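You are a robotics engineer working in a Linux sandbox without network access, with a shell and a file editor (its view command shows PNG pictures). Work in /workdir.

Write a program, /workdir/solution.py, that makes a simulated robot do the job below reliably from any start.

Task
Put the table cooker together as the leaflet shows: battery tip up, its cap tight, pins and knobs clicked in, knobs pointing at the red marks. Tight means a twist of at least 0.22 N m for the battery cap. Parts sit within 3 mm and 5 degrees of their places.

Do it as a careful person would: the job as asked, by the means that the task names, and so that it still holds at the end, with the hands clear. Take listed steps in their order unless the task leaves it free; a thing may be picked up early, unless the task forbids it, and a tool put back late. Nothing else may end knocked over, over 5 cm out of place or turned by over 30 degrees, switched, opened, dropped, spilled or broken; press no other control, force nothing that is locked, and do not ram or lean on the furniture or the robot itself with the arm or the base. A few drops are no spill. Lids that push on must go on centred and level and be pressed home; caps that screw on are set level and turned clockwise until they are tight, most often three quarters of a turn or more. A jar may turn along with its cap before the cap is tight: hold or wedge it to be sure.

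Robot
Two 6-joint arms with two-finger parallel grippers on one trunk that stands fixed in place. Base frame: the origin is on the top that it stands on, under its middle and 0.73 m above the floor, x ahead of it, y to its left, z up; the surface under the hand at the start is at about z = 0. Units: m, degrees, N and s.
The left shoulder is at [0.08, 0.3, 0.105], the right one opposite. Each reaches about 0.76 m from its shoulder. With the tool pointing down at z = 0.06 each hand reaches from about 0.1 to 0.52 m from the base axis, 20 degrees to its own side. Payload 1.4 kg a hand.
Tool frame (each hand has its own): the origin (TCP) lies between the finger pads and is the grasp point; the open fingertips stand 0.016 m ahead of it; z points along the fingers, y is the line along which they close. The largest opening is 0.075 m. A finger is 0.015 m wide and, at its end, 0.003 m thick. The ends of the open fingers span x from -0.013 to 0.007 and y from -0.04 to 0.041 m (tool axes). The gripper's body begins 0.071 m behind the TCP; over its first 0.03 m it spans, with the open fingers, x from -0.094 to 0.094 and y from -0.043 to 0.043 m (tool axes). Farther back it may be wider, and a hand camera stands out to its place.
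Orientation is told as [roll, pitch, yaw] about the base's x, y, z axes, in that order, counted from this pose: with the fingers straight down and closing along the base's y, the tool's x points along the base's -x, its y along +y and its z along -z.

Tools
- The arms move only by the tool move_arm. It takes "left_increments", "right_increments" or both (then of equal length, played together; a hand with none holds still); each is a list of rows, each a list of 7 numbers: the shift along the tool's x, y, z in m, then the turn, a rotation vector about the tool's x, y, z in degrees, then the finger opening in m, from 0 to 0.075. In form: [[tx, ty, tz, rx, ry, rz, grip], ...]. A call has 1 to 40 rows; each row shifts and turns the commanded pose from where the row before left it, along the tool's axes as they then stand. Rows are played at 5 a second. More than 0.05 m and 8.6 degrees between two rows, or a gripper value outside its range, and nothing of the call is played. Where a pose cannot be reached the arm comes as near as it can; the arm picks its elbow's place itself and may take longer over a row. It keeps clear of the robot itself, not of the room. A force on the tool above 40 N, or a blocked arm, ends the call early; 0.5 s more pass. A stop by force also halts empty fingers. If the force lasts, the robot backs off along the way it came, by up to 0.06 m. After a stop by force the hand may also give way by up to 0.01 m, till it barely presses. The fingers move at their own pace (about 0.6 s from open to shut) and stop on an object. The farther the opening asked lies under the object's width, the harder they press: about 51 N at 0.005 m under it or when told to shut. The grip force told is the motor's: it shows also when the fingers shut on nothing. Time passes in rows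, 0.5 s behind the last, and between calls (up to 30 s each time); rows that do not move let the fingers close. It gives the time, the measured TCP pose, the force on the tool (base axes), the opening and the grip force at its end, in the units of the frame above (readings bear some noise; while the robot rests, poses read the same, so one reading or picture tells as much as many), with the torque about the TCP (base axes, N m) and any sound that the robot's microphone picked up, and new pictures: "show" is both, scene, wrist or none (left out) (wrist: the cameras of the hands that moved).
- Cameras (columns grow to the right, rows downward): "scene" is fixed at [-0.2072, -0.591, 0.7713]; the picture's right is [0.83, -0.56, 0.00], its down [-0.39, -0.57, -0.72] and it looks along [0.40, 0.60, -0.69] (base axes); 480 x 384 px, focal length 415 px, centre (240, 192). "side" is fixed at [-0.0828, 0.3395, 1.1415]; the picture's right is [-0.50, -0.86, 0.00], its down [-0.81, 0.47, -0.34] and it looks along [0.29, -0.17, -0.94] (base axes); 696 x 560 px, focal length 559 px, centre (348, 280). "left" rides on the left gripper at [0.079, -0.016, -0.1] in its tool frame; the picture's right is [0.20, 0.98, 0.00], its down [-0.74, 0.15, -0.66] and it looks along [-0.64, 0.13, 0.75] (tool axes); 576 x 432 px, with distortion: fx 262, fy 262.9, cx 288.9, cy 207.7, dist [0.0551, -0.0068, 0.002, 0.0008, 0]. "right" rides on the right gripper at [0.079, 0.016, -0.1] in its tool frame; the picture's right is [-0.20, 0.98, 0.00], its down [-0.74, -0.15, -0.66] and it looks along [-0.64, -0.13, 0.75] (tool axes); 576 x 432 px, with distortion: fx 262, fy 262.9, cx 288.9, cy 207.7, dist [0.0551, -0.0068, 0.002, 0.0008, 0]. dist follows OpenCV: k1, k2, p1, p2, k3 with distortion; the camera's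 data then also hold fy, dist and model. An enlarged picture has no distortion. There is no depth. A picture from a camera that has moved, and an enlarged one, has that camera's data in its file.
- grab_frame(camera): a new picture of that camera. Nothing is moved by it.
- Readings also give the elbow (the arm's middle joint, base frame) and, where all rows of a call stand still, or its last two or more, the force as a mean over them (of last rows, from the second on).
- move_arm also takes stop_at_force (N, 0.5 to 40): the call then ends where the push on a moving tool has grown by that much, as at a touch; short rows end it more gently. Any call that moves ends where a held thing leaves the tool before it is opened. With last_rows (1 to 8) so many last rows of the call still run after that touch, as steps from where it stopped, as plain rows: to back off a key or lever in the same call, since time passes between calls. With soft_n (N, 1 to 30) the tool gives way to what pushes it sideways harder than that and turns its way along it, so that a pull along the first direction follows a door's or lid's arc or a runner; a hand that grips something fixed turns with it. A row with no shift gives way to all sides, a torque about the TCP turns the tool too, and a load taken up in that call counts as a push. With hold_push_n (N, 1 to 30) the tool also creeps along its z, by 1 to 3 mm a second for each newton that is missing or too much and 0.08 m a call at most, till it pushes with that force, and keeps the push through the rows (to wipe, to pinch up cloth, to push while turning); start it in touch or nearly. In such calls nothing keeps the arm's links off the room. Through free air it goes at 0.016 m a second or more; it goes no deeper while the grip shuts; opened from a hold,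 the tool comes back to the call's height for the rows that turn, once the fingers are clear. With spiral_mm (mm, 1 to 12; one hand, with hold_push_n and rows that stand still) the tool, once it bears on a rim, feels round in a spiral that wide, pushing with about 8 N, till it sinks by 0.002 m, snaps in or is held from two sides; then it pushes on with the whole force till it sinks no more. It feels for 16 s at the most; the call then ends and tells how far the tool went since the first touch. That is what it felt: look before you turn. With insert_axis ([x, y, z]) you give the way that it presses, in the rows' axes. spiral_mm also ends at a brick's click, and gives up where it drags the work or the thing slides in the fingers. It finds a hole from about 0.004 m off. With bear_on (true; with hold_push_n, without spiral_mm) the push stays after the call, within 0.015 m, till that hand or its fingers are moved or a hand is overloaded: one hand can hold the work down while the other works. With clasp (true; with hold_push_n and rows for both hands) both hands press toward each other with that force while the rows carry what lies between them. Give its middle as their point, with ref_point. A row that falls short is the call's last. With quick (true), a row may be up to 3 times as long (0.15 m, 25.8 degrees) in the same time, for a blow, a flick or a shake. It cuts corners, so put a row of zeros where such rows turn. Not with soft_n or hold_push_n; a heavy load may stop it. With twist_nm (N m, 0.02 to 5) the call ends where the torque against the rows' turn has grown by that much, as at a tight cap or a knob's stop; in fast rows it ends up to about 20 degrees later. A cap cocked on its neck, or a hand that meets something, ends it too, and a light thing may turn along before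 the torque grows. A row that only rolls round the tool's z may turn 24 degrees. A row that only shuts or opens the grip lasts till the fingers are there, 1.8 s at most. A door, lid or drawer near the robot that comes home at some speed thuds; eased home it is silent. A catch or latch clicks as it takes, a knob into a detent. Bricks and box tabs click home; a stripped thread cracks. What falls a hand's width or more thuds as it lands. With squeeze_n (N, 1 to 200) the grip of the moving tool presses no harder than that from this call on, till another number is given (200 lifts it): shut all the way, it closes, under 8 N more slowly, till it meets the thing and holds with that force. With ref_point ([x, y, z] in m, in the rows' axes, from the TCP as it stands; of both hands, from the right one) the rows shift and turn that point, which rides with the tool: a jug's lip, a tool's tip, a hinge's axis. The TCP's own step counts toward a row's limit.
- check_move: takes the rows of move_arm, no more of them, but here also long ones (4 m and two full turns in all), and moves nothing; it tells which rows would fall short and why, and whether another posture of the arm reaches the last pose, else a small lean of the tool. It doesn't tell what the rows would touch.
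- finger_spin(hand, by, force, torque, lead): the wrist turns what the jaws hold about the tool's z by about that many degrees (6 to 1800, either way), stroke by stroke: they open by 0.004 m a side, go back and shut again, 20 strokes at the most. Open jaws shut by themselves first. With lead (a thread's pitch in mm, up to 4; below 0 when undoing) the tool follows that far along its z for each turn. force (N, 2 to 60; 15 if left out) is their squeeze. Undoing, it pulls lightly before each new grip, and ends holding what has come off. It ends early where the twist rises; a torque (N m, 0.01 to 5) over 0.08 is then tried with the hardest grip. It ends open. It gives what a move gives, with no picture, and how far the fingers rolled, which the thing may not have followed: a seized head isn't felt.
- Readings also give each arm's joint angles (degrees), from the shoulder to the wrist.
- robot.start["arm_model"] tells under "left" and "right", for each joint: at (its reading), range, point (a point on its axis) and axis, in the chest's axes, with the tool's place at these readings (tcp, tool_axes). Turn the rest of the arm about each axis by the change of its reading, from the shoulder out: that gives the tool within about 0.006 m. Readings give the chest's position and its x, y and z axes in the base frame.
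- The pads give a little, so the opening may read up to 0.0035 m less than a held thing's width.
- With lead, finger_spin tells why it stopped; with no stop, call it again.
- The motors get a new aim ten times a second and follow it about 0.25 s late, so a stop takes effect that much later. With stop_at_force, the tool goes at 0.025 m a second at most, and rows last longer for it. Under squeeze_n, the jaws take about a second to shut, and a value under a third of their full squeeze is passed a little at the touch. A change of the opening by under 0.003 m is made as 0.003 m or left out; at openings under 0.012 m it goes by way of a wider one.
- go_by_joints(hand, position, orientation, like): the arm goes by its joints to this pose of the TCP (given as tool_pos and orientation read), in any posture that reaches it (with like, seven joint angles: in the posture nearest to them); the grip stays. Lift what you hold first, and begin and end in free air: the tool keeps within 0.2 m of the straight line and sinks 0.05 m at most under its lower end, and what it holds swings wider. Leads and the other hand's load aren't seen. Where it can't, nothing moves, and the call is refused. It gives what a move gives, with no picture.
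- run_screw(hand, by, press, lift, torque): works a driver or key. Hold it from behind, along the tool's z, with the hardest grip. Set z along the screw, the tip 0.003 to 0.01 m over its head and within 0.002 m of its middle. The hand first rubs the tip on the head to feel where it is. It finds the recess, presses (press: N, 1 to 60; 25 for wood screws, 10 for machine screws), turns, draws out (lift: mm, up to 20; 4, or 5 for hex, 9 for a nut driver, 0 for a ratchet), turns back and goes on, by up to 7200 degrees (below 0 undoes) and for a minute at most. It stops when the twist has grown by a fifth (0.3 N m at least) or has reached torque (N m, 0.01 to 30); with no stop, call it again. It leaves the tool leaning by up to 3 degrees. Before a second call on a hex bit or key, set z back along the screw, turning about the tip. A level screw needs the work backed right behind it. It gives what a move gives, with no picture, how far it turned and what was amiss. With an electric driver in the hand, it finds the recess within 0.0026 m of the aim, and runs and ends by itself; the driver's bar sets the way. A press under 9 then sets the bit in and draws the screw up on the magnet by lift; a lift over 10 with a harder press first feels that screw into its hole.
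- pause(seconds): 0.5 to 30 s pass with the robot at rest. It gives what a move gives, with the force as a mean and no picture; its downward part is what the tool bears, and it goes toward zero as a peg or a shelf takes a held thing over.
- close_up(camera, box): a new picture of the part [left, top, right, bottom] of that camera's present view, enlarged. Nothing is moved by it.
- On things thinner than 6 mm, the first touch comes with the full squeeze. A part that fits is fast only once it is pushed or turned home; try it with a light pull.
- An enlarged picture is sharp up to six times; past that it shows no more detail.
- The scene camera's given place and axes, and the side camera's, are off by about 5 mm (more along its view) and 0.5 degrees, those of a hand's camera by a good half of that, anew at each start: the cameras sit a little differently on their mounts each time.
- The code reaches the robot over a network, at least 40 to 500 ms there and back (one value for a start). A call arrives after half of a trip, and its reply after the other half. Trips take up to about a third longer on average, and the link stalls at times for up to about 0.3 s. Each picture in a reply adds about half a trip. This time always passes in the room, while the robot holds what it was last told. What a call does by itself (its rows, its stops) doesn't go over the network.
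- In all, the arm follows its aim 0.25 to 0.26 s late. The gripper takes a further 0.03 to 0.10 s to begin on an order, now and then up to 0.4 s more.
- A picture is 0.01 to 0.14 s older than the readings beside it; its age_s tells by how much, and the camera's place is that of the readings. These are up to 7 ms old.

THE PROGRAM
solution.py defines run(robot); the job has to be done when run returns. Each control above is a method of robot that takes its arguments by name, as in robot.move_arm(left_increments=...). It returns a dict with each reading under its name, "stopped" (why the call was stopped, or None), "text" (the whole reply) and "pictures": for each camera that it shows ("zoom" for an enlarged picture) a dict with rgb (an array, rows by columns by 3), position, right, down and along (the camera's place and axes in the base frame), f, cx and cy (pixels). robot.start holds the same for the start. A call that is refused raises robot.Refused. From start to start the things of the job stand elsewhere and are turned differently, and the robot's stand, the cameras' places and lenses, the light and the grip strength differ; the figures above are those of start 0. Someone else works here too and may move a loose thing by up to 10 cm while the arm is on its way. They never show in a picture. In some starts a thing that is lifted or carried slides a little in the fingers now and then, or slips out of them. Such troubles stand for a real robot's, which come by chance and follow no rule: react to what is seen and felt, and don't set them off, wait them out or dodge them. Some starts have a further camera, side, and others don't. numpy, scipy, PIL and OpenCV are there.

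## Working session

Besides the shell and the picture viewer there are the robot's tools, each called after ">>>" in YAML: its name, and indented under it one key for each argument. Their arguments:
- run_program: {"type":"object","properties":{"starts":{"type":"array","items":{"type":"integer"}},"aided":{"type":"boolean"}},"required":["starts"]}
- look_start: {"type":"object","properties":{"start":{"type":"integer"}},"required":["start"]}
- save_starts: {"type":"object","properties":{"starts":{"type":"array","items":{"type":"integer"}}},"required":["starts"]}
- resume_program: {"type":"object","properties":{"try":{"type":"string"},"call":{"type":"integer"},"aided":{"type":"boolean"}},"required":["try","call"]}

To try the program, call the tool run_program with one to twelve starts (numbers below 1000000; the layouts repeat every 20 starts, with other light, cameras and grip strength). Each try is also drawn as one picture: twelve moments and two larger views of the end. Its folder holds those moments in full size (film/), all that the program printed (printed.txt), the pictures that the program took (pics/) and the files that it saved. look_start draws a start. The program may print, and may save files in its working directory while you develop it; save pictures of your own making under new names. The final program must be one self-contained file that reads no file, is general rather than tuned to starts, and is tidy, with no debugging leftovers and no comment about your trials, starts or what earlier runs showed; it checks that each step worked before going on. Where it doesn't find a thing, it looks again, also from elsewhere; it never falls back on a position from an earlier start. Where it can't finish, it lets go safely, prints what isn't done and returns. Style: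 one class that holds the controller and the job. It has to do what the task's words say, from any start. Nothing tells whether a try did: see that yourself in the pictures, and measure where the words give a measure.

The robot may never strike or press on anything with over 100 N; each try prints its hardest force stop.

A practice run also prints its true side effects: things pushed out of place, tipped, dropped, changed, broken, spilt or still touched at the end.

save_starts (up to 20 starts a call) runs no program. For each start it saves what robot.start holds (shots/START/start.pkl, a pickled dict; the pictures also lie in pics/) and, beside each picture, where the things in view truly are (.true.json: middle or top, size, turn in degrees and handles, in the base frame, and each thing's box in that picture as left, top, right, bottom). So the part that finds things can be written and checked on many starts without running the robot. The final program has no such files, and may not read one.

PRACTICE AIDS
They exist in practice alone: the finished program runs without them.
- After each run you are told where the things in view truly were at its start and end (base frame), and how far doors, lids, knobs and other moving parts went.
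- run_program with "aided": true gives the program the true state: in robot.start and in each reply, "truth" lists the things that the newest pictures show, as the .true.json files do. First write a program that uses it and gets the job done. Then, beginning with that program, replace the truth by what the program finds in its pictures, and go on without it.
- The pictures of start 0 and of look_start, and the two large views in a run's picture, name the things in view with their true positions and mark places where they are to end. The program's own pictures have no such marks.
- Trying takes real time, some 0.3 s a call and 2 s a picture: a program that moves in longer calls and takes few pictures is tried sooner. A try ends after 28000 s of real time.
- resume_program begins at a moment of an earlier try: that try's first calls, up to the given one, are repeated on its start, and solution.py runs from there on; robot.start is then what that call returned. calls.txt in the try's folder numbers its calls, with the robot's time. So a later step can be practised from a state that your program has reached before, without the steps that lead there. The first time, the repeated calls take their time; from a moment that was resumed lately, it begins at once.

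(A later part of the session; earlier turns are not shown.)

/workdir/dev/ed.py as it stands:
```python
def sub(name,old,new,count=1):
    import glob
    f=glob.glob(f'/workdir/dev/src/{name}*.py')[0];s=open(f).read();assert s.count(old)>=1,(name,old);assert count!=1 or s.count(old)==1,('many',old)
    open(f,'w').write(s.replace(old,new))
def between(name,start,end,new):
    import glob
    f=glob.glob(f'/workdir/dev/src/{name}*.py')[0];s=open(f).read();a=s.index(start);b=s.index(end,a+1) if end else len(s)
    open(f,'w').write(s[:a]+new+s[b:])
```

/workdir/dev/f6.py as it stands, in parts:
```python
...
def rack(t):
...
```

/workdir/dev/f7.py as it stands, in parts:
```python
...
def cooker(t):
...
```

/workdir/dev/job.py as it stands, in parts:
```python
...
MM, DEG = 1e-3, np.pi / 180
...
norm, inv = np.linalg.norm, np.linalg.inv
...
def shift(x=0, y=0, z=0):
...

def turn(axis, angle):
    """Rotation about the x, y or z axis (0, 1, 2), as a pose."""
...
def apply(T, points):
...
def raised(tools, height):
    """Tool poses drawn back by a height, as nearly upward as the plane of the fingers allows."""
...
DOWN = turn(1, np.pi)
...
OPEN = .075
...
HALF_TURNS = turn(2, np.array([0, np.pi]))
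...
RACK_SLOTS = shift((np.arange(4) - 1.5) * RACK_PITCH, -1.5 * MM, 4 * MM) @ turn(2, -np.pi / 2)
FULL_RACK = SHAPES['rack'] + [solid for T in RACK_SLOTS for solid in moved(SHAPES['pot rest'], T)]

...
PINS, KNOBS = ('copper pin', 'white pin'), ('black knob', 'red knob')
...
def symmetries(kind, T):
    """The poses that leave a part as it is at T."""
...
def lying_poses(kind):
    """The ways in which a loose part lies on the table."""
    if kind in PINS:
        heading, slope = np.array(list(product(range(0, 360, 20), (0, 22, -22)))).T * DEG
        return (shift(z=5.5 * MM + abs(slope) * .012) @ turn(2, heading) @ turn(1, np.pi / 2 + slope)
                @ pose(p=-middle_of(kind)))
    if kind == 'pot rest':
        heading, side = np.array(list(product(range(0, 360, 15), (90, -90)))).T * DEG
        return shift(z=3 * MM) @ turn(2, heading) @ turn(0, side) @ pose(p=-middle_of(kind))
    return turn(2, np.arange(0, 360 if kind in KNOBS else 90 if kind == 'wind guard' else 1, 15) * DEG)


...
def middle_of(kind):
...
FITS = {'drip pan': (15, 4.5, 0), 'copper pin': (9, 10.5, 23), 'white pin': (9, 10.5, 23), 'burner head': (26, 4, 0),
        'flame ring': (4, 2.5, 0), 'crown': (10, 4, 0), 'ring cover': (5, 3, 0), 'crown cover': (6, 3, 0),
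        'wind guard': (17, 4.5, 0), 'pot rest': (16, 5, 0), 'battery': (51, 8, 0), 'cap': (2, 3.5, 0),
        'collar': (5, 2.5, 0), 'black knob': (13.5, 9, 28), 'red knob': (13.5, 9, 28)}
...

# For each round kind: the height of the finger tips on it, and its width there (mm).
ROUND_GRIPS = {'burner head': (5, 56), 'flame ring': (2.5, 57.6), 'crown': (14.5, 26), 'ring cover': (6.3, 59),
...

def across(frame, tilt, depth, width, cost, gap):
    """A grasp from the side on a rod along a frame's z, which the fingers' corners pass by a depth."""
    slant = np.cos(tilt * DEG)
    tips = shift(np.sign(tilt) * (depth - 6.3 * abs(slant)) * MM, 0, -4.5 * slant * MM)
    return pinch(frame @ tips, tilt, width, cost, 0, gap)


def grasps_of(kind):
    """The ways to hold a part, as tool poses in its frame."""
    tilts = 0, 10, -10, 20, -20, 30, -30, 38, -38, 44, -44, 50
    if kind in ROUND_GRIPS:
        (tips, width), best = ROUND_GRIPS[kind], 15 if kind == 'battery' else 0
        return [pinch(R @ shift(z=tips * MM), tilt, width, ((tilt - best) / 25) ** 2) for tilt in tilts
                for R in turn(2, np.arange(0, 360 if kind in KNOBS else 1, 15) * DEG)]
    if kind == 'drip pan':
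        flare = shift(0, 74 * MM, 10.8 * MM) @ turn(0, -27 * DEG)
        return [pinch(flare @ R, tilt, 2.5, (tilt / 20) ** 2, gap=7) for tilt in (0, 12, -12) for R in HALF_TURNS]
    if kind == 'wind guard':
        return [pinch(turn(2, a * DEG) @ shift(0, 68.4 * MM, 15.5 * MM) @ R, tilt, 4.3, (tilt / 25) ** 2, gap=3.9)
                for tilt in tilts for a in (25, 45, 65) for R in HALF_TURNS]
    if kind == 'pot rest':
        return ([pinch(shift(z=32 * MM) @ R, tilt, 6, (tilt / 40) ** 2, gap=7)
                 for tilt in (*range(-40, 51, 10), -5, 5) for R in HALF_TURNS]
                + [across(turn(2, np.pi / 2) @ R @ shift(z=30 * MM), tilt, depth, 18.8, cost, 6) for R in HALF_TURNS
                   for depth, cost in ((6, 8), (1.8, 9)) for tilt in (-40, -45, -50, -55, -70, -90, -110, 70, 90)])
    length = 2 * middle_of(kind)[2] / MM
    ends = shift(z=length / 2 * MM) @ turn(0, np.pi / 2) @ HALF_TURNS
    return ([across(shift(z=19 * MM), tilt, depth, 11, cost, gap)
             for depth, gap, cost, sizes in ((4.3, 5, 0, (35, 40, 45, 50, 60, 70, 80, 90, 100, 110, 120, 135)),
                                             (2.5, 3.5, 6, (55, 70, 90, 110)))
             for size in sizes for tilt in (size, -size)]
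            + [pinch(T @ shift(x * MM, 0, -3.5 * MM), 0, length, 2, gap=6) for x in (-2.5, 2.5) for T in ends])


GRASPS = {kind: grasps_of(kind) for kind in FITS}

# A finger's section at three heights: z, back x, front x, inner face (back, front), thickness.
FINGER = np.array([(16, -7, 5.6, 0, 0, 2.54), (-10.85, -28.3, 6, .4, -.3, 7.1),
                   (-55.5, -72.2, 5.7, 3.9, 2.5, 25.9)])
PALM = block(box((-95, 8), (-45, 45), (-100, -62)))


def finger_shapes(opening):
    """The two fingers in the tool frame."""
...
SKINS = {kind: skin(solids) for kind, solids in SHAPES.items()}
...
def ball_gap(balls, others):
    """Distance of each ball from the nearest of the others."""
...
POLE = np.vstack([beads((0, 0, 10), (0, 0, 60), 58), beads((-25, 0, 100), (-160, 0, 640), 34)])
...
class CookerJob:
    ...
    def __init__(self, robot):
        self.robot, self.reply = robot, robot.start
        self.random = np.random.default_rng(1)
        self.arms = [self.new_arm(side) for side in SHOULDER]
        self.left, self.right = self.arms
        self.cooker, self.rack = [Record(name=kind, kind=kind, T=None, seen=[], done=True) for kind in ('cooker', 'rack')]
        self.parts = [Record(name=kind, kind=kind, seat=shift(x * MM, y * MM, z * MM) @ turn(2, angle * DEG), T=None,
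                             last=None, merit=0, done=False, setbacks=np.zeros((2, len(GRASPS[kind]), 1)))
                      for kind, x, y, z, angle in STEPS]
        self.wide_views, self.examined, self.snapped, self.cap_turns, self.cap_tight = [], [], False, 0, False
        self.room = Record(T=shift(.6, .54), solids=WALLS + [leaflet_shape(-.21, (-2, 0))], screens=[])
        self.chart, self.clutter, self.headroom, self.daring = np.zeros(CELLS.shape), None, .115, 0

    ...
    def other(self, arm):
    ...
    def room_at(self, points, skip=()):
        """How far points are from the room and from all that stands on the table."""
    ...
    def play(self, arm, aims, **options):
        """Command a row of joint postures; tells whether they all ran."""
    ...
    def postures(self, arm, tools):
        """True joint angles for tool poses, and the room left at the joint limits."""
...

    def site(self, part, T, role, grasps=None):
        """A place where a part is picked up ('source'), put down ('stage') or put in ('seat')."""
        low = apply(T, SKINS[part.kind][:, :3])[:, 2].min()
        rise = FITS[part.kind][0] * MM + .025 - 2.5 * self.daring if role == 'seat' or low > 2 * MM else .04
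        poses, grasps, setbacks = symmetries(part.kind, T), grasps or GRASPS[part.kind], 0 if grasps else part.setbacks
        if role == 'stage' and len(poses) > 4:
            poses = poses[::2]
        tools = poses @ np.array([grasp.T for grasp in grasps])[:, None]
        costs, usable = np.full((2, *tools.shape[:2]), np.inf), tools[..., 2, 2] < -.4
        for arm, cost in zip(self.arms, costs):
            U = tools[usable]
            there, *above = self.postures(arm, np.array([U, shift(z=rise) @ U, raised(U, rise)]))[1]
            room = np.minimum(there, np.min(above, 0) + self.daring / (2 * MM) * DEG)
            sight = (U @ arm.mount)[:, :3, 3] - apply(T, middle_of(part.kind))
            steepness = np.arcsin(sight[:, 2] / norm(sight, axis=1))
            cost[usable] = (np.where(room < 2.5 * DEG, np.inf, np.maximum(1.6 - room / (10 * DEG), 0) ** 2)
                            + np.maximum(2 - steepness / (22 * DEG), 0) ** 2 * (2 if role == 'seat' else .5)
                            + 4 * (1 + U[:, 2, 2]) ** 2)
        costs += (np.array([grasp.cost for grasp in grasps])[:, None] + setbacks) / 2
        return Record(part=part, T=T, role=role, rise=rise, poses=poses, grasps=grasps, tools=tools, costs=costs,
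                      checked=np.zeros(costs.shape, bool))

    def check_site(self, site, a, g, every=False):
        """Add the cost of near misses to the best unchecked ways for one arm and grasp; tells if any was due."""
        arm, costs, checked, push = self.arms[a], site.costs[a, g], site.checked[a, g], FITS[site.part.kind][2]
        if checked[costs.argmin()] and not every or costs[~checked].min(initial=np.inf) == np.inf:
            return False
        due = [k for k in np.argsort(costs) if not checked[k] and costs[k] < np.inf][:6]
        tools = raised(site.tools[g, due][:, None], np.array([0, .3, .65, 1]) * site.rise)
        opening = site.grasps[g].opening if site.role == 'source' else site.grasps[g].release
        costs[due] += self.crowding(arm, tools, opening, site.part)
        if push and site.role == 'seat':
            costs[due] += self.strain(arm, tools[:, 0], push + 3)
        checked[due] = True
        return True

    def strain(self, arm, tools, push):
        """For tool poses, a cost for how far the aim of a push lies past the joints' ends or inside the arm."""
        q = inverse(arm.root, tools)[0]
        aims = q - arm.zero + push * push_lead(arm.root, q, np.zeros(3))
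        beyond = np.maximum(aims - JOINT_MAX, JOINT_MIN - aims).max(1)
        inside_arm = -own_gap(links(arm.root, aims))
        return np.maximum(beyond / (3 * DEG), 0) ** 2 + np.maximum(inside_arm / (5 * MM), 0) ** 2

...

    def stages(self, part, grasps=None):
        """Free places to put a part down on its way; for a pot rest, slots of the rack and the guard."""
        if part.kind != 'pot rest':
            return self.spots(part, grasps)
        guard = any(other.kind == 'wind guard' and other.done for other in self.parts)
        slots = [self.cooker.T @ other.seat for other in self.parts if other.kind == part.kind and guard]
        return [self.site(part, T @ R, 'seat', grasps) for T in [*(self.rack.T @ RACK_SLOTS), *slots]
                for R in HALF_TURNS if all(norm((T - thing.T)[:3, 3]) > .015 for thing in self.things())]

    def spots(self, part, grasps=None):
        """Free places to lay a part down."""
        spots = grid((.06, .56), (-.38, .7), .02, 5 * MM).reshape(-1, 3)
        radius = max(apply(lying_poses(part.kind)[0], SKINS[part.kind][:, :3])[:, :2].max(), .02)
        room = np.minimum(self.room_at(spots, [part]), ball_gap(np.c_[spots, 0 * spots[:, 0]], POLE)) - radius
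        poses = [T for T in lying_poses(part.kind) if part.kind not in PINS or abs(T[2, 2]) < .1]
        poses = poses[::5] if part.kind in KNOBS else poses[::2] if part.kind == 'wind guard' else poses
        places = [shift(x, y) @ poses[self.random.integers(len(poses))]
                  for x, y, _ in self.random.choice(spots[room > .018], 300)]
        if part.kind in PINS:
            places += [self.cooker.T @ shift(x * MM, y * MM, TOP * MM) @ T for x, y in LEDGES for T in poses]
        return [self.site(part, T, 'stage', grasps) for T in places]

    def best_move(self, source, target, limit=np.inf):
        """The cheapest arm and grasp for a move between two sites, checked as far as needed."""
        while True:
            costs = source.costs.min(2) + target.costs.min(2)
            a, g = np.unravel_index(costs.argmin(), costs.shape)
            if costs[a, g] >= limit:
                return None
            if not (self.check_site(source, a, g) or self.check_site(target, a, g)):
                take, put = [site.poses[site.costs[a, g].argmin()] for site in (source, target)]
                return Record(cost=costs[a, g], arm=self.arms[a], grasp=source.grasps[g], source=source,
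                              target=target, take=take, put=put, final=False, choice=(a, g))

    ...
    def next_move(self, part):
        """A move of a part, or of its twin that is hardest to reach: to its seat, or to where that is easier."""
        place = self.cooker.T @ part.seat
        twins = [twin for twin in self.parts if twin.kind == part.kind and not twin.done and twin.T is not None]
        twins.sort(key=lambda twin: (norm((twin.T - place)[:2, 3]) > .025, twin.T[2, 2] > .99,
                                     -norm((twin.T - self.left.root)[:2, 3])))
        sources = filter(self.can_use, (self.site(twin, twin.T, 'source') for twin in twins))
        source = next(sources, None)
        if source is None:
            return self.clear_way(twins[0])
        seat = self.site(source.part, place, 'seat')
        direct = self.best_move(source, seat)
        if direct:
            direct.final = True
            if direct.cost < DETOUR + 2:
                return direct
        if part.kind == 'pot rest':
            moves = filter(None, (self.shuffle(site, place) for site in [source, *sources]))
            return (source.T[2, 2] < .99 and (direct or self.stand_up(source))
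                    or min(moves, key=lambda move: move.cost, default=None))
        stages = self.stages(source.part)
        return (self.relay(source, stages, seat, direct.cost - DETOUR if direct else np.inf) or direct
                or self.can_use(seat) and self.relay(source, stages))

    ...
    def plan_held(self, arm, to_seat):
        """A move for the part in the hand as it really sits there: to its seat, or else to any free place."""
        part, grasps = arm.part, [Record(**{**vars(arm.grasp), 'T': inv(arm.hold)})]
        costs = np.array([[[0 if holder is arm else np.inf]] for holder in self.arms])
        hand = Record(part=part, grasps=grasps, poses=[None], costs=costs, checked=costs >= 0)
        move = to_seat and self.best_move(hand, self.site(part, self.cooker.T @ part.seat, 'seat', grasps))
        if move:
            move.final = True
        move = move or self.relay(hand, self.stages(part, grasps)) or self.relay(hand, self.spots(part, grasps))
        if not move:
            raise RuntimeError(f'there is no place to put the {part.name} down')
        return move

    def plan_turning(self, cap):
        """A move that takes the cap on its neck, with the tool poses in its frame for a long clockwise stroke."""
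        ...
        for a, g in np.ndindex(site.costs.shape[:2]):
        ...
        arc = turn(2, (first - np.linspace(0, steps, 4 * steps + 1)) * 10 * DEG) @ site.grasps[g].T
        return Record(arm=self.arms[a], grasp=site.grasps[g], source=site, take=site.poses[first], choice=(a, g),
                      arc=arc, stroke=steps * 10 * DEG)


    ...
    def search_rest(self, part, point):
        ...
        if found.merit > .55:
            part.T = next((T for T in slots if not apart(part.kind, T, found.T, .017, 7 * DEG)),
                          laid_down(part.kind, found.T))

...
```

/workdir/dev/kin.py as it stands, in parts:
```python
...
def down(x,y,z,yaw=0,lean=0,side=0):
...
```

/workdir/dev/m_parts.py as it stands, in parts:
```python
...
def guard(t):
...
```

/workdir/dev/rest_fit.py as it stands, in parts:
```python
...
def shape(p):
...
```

```bash
cd /workdir/dev; grep -ah "SEATED drip\|SEATED wind" ../runs/02[13]*/log.txt | sed 's/ *[0-9]* *SEATED//; s/  */ /g' | tr '\n' ';' | cut -c1-2600; cp job.py job_v023.py
python - <<'EOF'
from ed import *
# ---- grips
between('3',"# For each round kind: the height","def across(",'''# What the drip pan and the wind guard pass on their way in is clear of them from this height (mm).
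CLEAR = {'drip pan': 23, 'wind guard': 45}

# For each round kind: the height of the finger tips on it, and its width there (mm).
ROUND_GRIPS = {'burner head': (5, 56), 'flame ring': (2.5, 57.6), 'crown': (14.5, 26), 'ring cover': (4, 59),
               'crown cover': (4, 29), 'battery': (51, 33), 'cap': (5, 46), 'collar': (1.3, 44),
               'black knob': (2.5, 32), 'red knob': (2.5, 32)}
# These kinds are better held so much deeper, and then let go that far above their seats (mm).
DEEPER = {'crown': 4.5, 'battery': 7, 'wind guard': 5}


def pinch(frame, tilt, width, cost=0., lead=1., gap=9, drop=0):
    """A grasp that closes along a frame's y with the finger tips at its origin, tilted camera side down."""
    corner = lead * 3.5 * np.clip(tilt / 30, -1, 1)
    rise = bool(lead) * (6.3 - abs(corner)) * np.sin(abs(tilt) * DEG) - drop
    T = frame @ shift(z=rise * MM) @ DOWN @ turn(1, -tilt * DEG) @ shift((.7 - corner) * MM, 0, -16 * MM)
    return Record(T=T, width=width * MM, opening=min((width + 2 * gap) * MM, OPEN), cost=cost,
                  release=max(width + 7, 12.1) * MM, drop=drop * MM)


''')
between('3',"    if kind in ROUND_GRIPS:","    if kind == 'drip pan':",'''    depths = [(DEEPER[kind], 0), (0, 3)] if kind in DEEPER else [(0, 0)]
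    if kind in ROUND_GRIPS:
        (tips, width), best = ROUND_GRIPS[kind], 15 if kind == 'battery' else 0
        return [pinch(R @ shift(z=tips * MM), tilt, width, cost + ((tilt - best) / 25) ** 2, drop=drop)
                for tilt in tilts for drop, cost in depths
                for R in turn(2, np.arange(0, 360 if kind in KNOBS else 1, 15) * DEG)]
''')
between('3',"        return [pinch(turn(2, a * DEG) @ shift(0, 68.4","    if kind == 'pot rest':",'''        walls = turn(2, np.radians([25, 45, 65])) @ shift(0, 68.4 * MM, 15.5 * MM)
        return [pinch(wall @ R, tilt, 4.3, cost + (tilt / 25) ** 2, gap=3.9, drop=drop)
                for tilt in tilts for drop, cost in depths for wall in walls for R in HALF_TURNS]
''')
sub('3',"FULL_RACK = ","GUARD_SLOTS = turn(2, np.arange(4) * np.pi / 2) @ shift(-60 * MM, 0, 6.7 * MM)\nFULL_RACK = ")
sub('3',"GRASPS = {kind: grasps_of(kind) for kind in FITS}\n",'''GRASPS = {kind: grasps_of(kind) for kind in FITS}


def bite(hold):
    """How far the finger tips reach past the axis of a pin that is held across."""
    outward = np.cross(hold[:3, 2], Y)
    return ((np.array([(-7, 0, 16), (5.6, 0, 16)]) * MM - hold[:3, 3]) @ outward * np.sign(outward[2])).max()

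''')
sub('6',"setbacks=np.zeros((2, len(GRASPS[kind]), 1)))","setbacks=[])")
# ---- planning
between('9a',"    def site(","    def check_site(",'''    def site(self, part, T, role, grasps=None):
        """A place where a part is picked up ('source'), put down ('stage') or put in ('seat')."""
        low = apply(T, SKINS[part.kind][:, :3])[:, 2].min()
        clear = CLEAR.get(part.kind, FITS[part.kind][0]) * MM
        rise = clear + .025 - 2.5 * self.daring if role == 'seat' or low > 2 * MM else .04
        poses, grasps = symmetries(part.kind, T), grasps or GRASPS[part.kind]
        if role == 'stage' and len(poses) > 4:
            poses = poses[::2]
        tools = np.array([shift(z=grasp.drop * (role == 'seat')) @ poses @ grasp.T for grasp in grasps])
        costs, usable = np.full((2, *tools.shape[:2]), np.inf), tools[..., 2, 2] < -.4
        for arm, cost in zip(self.arms, costs):
            U = tools[usable]
            there, *above = self.postures(arm, np.array([U, shift(z=rise) @ U, raised(U, rise)]))[1]
            room = np.minimum(there, np.min(above, 0) + self.daring / (2 * MM) * DEG)
            sight = (U @ arm.mount)[:, :3, 3] - apply(T, middle_of(part.kind))
            steepness = np.arcsin(sight[:, 2] / norm(sight, axis=1))
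            cost[usable] = (np.where(room < 2.5 * DEG, np.inf, np.maximum(1.6 - room / (10 * DEG), 0) ** 2)
                            + np.maximum(2 - steepness / (22 * DEG), 0) ** 2 * (2 if role == 'seat' else .5)
                            + 4 * (1 + U[:, 2, 2]) ** 2)
        costs += np.array([grasp.cost for grasp in grasps])[:, None] / 2
        for tool in part.setbacks:
            costs += 4 * np.exp(-(((tools - tool) / [.65, .65, .65, .04]) ** 2).sum((2, 3)))
        return Record(part=part, T=T, role=role, rise=rise, poses=poses, grasps=grasps, tools=tools, costs=costs,
                      checked=np.zeros(costs.shape, bool))

''')
sub('9a',"""        if push and site.role == 'seat':
            costs[due] += self.strain(arm, tools[:, 0], push + 3)
""","""        if site.role != 'seat':
            costs[due] += self.blindness(arm, tools[:, 0], site.part)
        elif push:
            costs[due] += self.strain(arm, tools[:, 0], push + 3)
""")
sub('9a',"    def strain(self",'''    def blindness(self, arm, tools, part):
        """For tool poses, a cost for other things between the camera and the finger tips."""
        line = apply(tools, np.linspace(.008 * Z, arm.mount[:3, 3], 30)[2:18])
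        gap = self.room_at(line.reshape(-1, 3), [part]).reshape(len(tools), -1).min(1)
        return 1.5 * np.clip(1 - gap / (4 * MM), 0, 2.5) ** 2

    def strain(self''')
between('9a',"        guard = any(other.kind","        return [self.site(part, T @ R, 'seat'",'''        slots = [*(self.rack.T @ RACK_SLOTS), *(self.guard.T @ GUARD_SLOTS if self.guard.done else ())]
''')
sub('9a',"for T in [*(self.rack.T @ RACK_SLOTS), *slots]","for T in slots")
sub('9a',"""        room = np.minimum(self.room_at(spots, [part]), ball_gap(np.c_[spots, 0 * spots[:, 0]], POLE)) - radius
""","""        robot = np.vstack([POLE, *(np.r_[arm.root[:2, 3], 0, .17] for arm in self.arms)])
        room = np.minimum(self.room_at(spots, [part]), ball_gap(np.c_[spots, 0 * spots[:, 0]], robot)) - radius
""")
sub('9a',"    def stages(self",'''    def seat_of(self, part):
        """Where a part belongs; the pot rests go with the wind guard, which has some play."""
        seat = self.cooker.T @ part.seat
        if part.kind == 'pot rest' and self.guard.done:
            return min(self.guard.T @ GUARD_SLOTS, key=lambda slot: norm(slot - seat))
        return seat

    def stages(self''')
sub('9a',"place = self.cooker.T @ part.seat","place = self.seat_of(part)")
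sub('9a',"self.site(part, self.cooker.T @ part.seat, 'seat', grasps)","self.site(part, self.seat_of(part), 'seat', grasps)")
sub('9a',"final=False, choice=(a, g))","final=False)")
sub('9a',"""take=site.poses[first], choice=(a, g),
                      arc=arc, stroke=steps * 10 * DEG)""","take=site.poses[first], arc=arc)")
EOF
sed -n 76,92p src/6_class.py
```

```text
 drip pan v182 score 0.83 [ 1.1 -0.5 -0.2 0.1 0.1 0. ]; wind guard v556 score 0.73 [-1.8 -0.2 -0.7 -1.1 -0.1 -0.5]; drip pan v209 score 0.74 [-0.8 -1.7 -0.7 0. -0. -0. ]; wind guard v561 score 0.82 [-1.4 1.7 0. -0.8 -0.6 -1.8]; drip pan v162 score 0.80 [-0.8 -1.6 -0.7 -0. 0.1 -0. ]; drip pan v229 score 0.66 [ 1.2 -1.1 -2.2 0.3 -1.4 -0. ]; wind guard v603 score 0.72 [-2.1 -0.2 0.8 0.2 0.5 0.2]; drip pan v204 score 0.81 [-0.7 -1.7 -0.9 -0.1 0.1 -0. ]; wind guard v578 score 0.79 [-1.6 -1.3 -0.9 -0.3 -1. -0.5]; drip pan v302 score 0.78 [-1.6 2.5 2.8 -2.1 -1.2 0. ]; wind guard v678 score 0.84 [-0.9 1.3 -0.3 0.1 -0.7 0.8]; drip pan v173 score 0.76 [-0.1 -1.6 -0.7 0.1 0. -0. ]; wind guard v490 score 0.83 [0.3 1.3 0. 0.5 0.2 0.7]; drip pan v169 score 0.79 [ 0.8 -2.1 -1.1 -0.1 -0.1 0. ]; drip pan v170 score 0.82 [-1.1 -1.9 -0.9 -0.1 0. -0. ]; wind guard v205 score 0.81 [-0.9 1.2 -0.4 -0.2 -0.8 0.5]; drip pan v184 score 0.77 [ 0.8 3.7 2.5 -2.8 0.7 0. ]; drip pan v198 score 0.80 [-0.4 -0.1 -1. -0.3 0. 0. ]; wind guard v230 score 0.76 [-0.8 1.6 0. -0.4 -0.5 0.1]; drip pan v242 score 0.78 [-0.6 -2. -1.1 -0.1 0.1 0. ]; wind guard v548 score 0.75 [-1.7 -0.7 0.4 0.1 0.2 0.1]; drip pan v210 score 0.80 [ 1.3 -1.4 -0.6 -0. 0.1 0. ]; wind guard v519 score 0.81 [ 2. 0.1 -1.3 -0.2 -1.1 -0.5]; drip pan v236 score 0.79 [-0.5 -1.8 -0.7 0. 0.1 -0. ]; drip pan v169 score 0.77 [-0.7 -1. -1.1 -0. 0. 0. ]; drip pan v218 score 0.80 [-0.8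 -1.9 -0.8 -0. 0. 0. ]; wind guard v676 score 0.77 [-1.2 1.6 0.8 0.1 0.1 -0.1]; drip pan v173 score 0.80 [-0.6 -0.3 -1. -0.1 0.1 -0. ]; wind guard v559 score 0.84 [-1.6 0.2 -0.6 -0.7 0.2 0.3];
        self.robot, self.reply = robot, robot.start
        self.random = np.random.default_rng(1)
        self.arms = [self.new_arm(side) for side in SHOULDER]
        self.left, self.right = self.arms
        self.cooker, self.rack = [Record(name=kind, kind=kind, T=None, seen=[], done=True) for kind in ('cooker', 'rack')]
        self.parts = [Record(name=kind, kind=kind, seat=shift(x * MM, y * MM, z * MM) @ turn(2, angle * DEG), T=None,
                             last=None, merit=0, done=False, setbacks=[])
                      for kind, x, y, z, angle in STEPS]
        self.wide_views, self.examined, self.snapped, self.cap_turns, self.cap_tight = [], [], False, 0, False
        self.room = Record(T=shift(.6, .54), solids=WALLS + [leaflet_shape(-.21, (-2, 0))], screens=[])
        self.chart, self.clutter, self.headroom, self.daring = np.zeros(CELLS.shape), None, .115, 0

    def new_arm(self, side):
        reading, picture = read_joints(self.reply, side), self.reply['pictures'][side]
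        mount = inv(forward(SHOULDER[side], reading)) @ told_pose(picture)
        return Record(side=side, home=reading, reading=reading, aim=reading, zero=np.zeros(6), sag=np.zeros(6), grip=OPEN,
                      told_root=SHOULDER[side], root=SHOULDER[side], told_mount=mount, mount=mount,
```

```bash
cd /workdir/dev; ls -la . src; wc -l src/*
```

```text
.:
total 302688
drwxr-xr-x 4 agent agent      4096 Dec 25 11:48 .
drwxr-xr-x 7 agent agent      4096 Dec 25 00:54 ..
-rw-r--r-- 1 agent agent 309314872 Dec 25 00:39 V16.pkl
drwxr-xr-x 2 agent agent      4096 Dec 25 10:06 __pycache__
-rw-r--r-- 1 agent agent       127 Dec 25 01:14 build.py
-rw-r--r-- 1 agent agent       693 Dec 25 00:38 cal1.py
-rw-r--r-- 1 agent agent      1971 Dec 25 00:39 cal2.py
-rw-r--r-- 1 agent agent      1532 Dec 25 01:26 cal3.py
-rw-r--r-- 1 agent agent      2320 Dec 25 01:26 cal4.py
-rw-r--r-- 1 agent agent      3473 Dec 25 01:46 cal5.py
-rw-r--r-- 1 agent agent       355 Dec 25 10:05 cfg.json
-rw-r--r-- 1 agent agent      6159 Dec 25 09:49 debug.py
-rw-r--r-- 1 agent agent       793 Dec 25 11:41 depth.py
-rw-r--r-- 1 agent agent      5824 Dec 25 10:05 dev_run.py
-rw-r--r-- 1 agent agent       632 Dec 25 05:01 ease_an.py
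-rw-r--r-- 1 agent agent       450 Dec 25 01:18 ed.py
-rw-r--r-- 1 agent agent      2609 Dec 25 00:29 ex.py
-rw-r--r-- 1 agent agent      2005 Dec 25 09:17 exper.py
-rw-r--r-- 1 agent agent      1373 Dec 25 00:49 f1.py
-rw-r--r-- 1 agent agent      1466 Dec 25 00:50 f2.py
-rw-r--r-- 1 agent agent       917 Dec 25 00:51 f3.py
-rw-r--r-- 1 agent agent      1668 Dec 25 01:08 f4.py
-rw-r--r-- 1 agent agent      2025 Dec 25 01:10 f5.py
-rw-r--r-- 1 agent agent      1215 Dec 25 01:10 f6.py
-rw-r--r-- 1 agent agent      1308 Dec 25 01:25 f7.py
-rw-r--r-- 1 agent agent      1118 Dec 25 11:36 fr.py
-rw-r--r-- 1 agent agent      8905 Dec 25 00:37 geo.py
-rw-r--r-- 1 agent agent      1535 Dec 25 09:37 inh.py
-rw-r--r-- 1 agent agent      1153 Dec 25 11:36 ins.py
-rw-r--r-- 1 agent agent    122778 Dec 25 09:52 job.py
-rw-r--r-- 1 agent agent    117069 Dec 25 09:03 job_v021.py
-rw-r--r-- 1 agent agent    122778 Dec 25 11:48 job_v023.py
-rw-r--r-- 1 agent agent      3361 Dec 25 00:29 kin.py
-rw-r--r-- 1 agent agent      1856 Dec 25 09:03 lg.py
-rw-r--r-- 1 agent agent       954 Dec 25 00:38 m_cooker.py
-rw-r--r-- 1 agent agent      5138 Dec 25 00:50 m_parts.py
-rw-r--r-- 1 agent agent      1650 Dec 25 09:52 mc.py
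-rw-r--r-- 1 agent agent       382 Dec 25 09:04 ovl.py
-rw-r--r-- 1 agent agent       368 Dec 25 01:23 ovs.py
-rw-r--r-- 1 agent agent      1926 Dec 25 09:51 pl.py
-rw-r--r-- 1 agent agent      2155 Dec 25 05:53 pl2.py
-rw-r--r-- 1 agent agent      2068 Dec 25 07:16 probe.py
-rw-r--r-- 1 agent agent      1798 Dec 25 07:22 probe_an.py
-rw-r--r-- 1 agent agent      2417 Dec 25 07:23 probe_fit.py
-rw-r--r-- 1 agent agent      1859 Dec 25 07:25 probe_fit2.py
-rw-r--r-- 1 agent agent      1464 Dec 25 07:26 probe_fit3.py
-rw-r--r-- 1 agent agent      1034 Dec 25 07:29 probe_fit4.py
-rw-r--r-- 1 agent agent       580 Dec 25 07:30 probe_fit5.py
-rw-r--r-- 1 agent agent       801 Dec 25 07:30 probe_fit6.py
-rw-r--r-- 1 agent agent      2338 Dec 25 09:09 rack_t.py
-rw-r--r-- 1 agent agent       429 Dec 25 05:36 raw.py
-rw-r--r-- 1 agent agent      1008 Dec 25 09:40 reachmap.py
-rw-r--r-- 1 agent agent      4505 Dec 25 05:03 refine.py
-rw-r--r-- 1 agent agent      2771 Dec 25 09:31 rest_fit.py
-rw-r--r-- 1 agent agent       762 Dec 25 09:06 restviews.py
-rw-r--r-- 1 agent agent      1177 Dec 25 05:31 selfan.py
-rw-r--r-- 1 agent agent      2180 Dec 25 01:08 shape.py
-rw-r--r-- 1 agent agent      1407 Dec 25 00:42 show.py
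-rw-r--r-- 1 agent agent       870 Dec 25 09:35 slides.py
drwxr-xr-x 2 agent agent      4096 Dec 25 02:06 src
-rw-r--r-- 1 agent agent       965 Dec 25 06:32 stats.py
-rw-r--r-- 1 agent agent      1307 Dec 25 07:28 sur.py
-rw-r--r-- 1 agent agent       940 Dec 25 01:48 sv.py
-rw-r--r-- 1 agent agent       577 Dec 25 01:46 truth.py

src:
total 148
drwxr-xr-x 2 agent agent  4096 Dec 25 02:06 .
drwxr-xr-x 4 agent agent  4096 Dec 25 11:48 ..
-rw-r--r-- 1 agent agent  6196 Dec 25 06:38 1_base.py
-rw-r--r-- 1 agent agent  9530 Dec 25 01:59 2_solids.py
-rw-r--r-- 1 agent agent 17144 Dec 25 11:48 3_shapes.py
-rw-r--r-- 1 agent agent  7451 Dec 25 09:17 4_vision.py
-rw-r--r-- 1 agent agent  6369 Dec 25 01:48 5_colour.py
-rw-r--r-- 1 agent agent 19861 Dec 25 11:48 6_class.py
-rw-r--r-- 1 agent agent  9679 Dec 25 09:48 7_survey.py
-rw-r--r-- 1 agent agent 11273 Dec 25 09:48 8_search.py
-rw-r--r-- 1 agent agent 13800 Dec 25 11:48 9a_plan.py
-rw-r--r-- 1 agent agent 23108 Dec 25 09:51 9b_handle.py
   164 src/1_base.py
   208 src/2_solids.py
   324 src/3_shapes.py
   143 src/4_vision.py
   129 src/5_colour.py
   374 src/6_class.py
   182 src/7_survey.py
   183 src/8_search.py
   226 src/9a_plan.py
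   443 src/9b_handle.py
  2376 total
```

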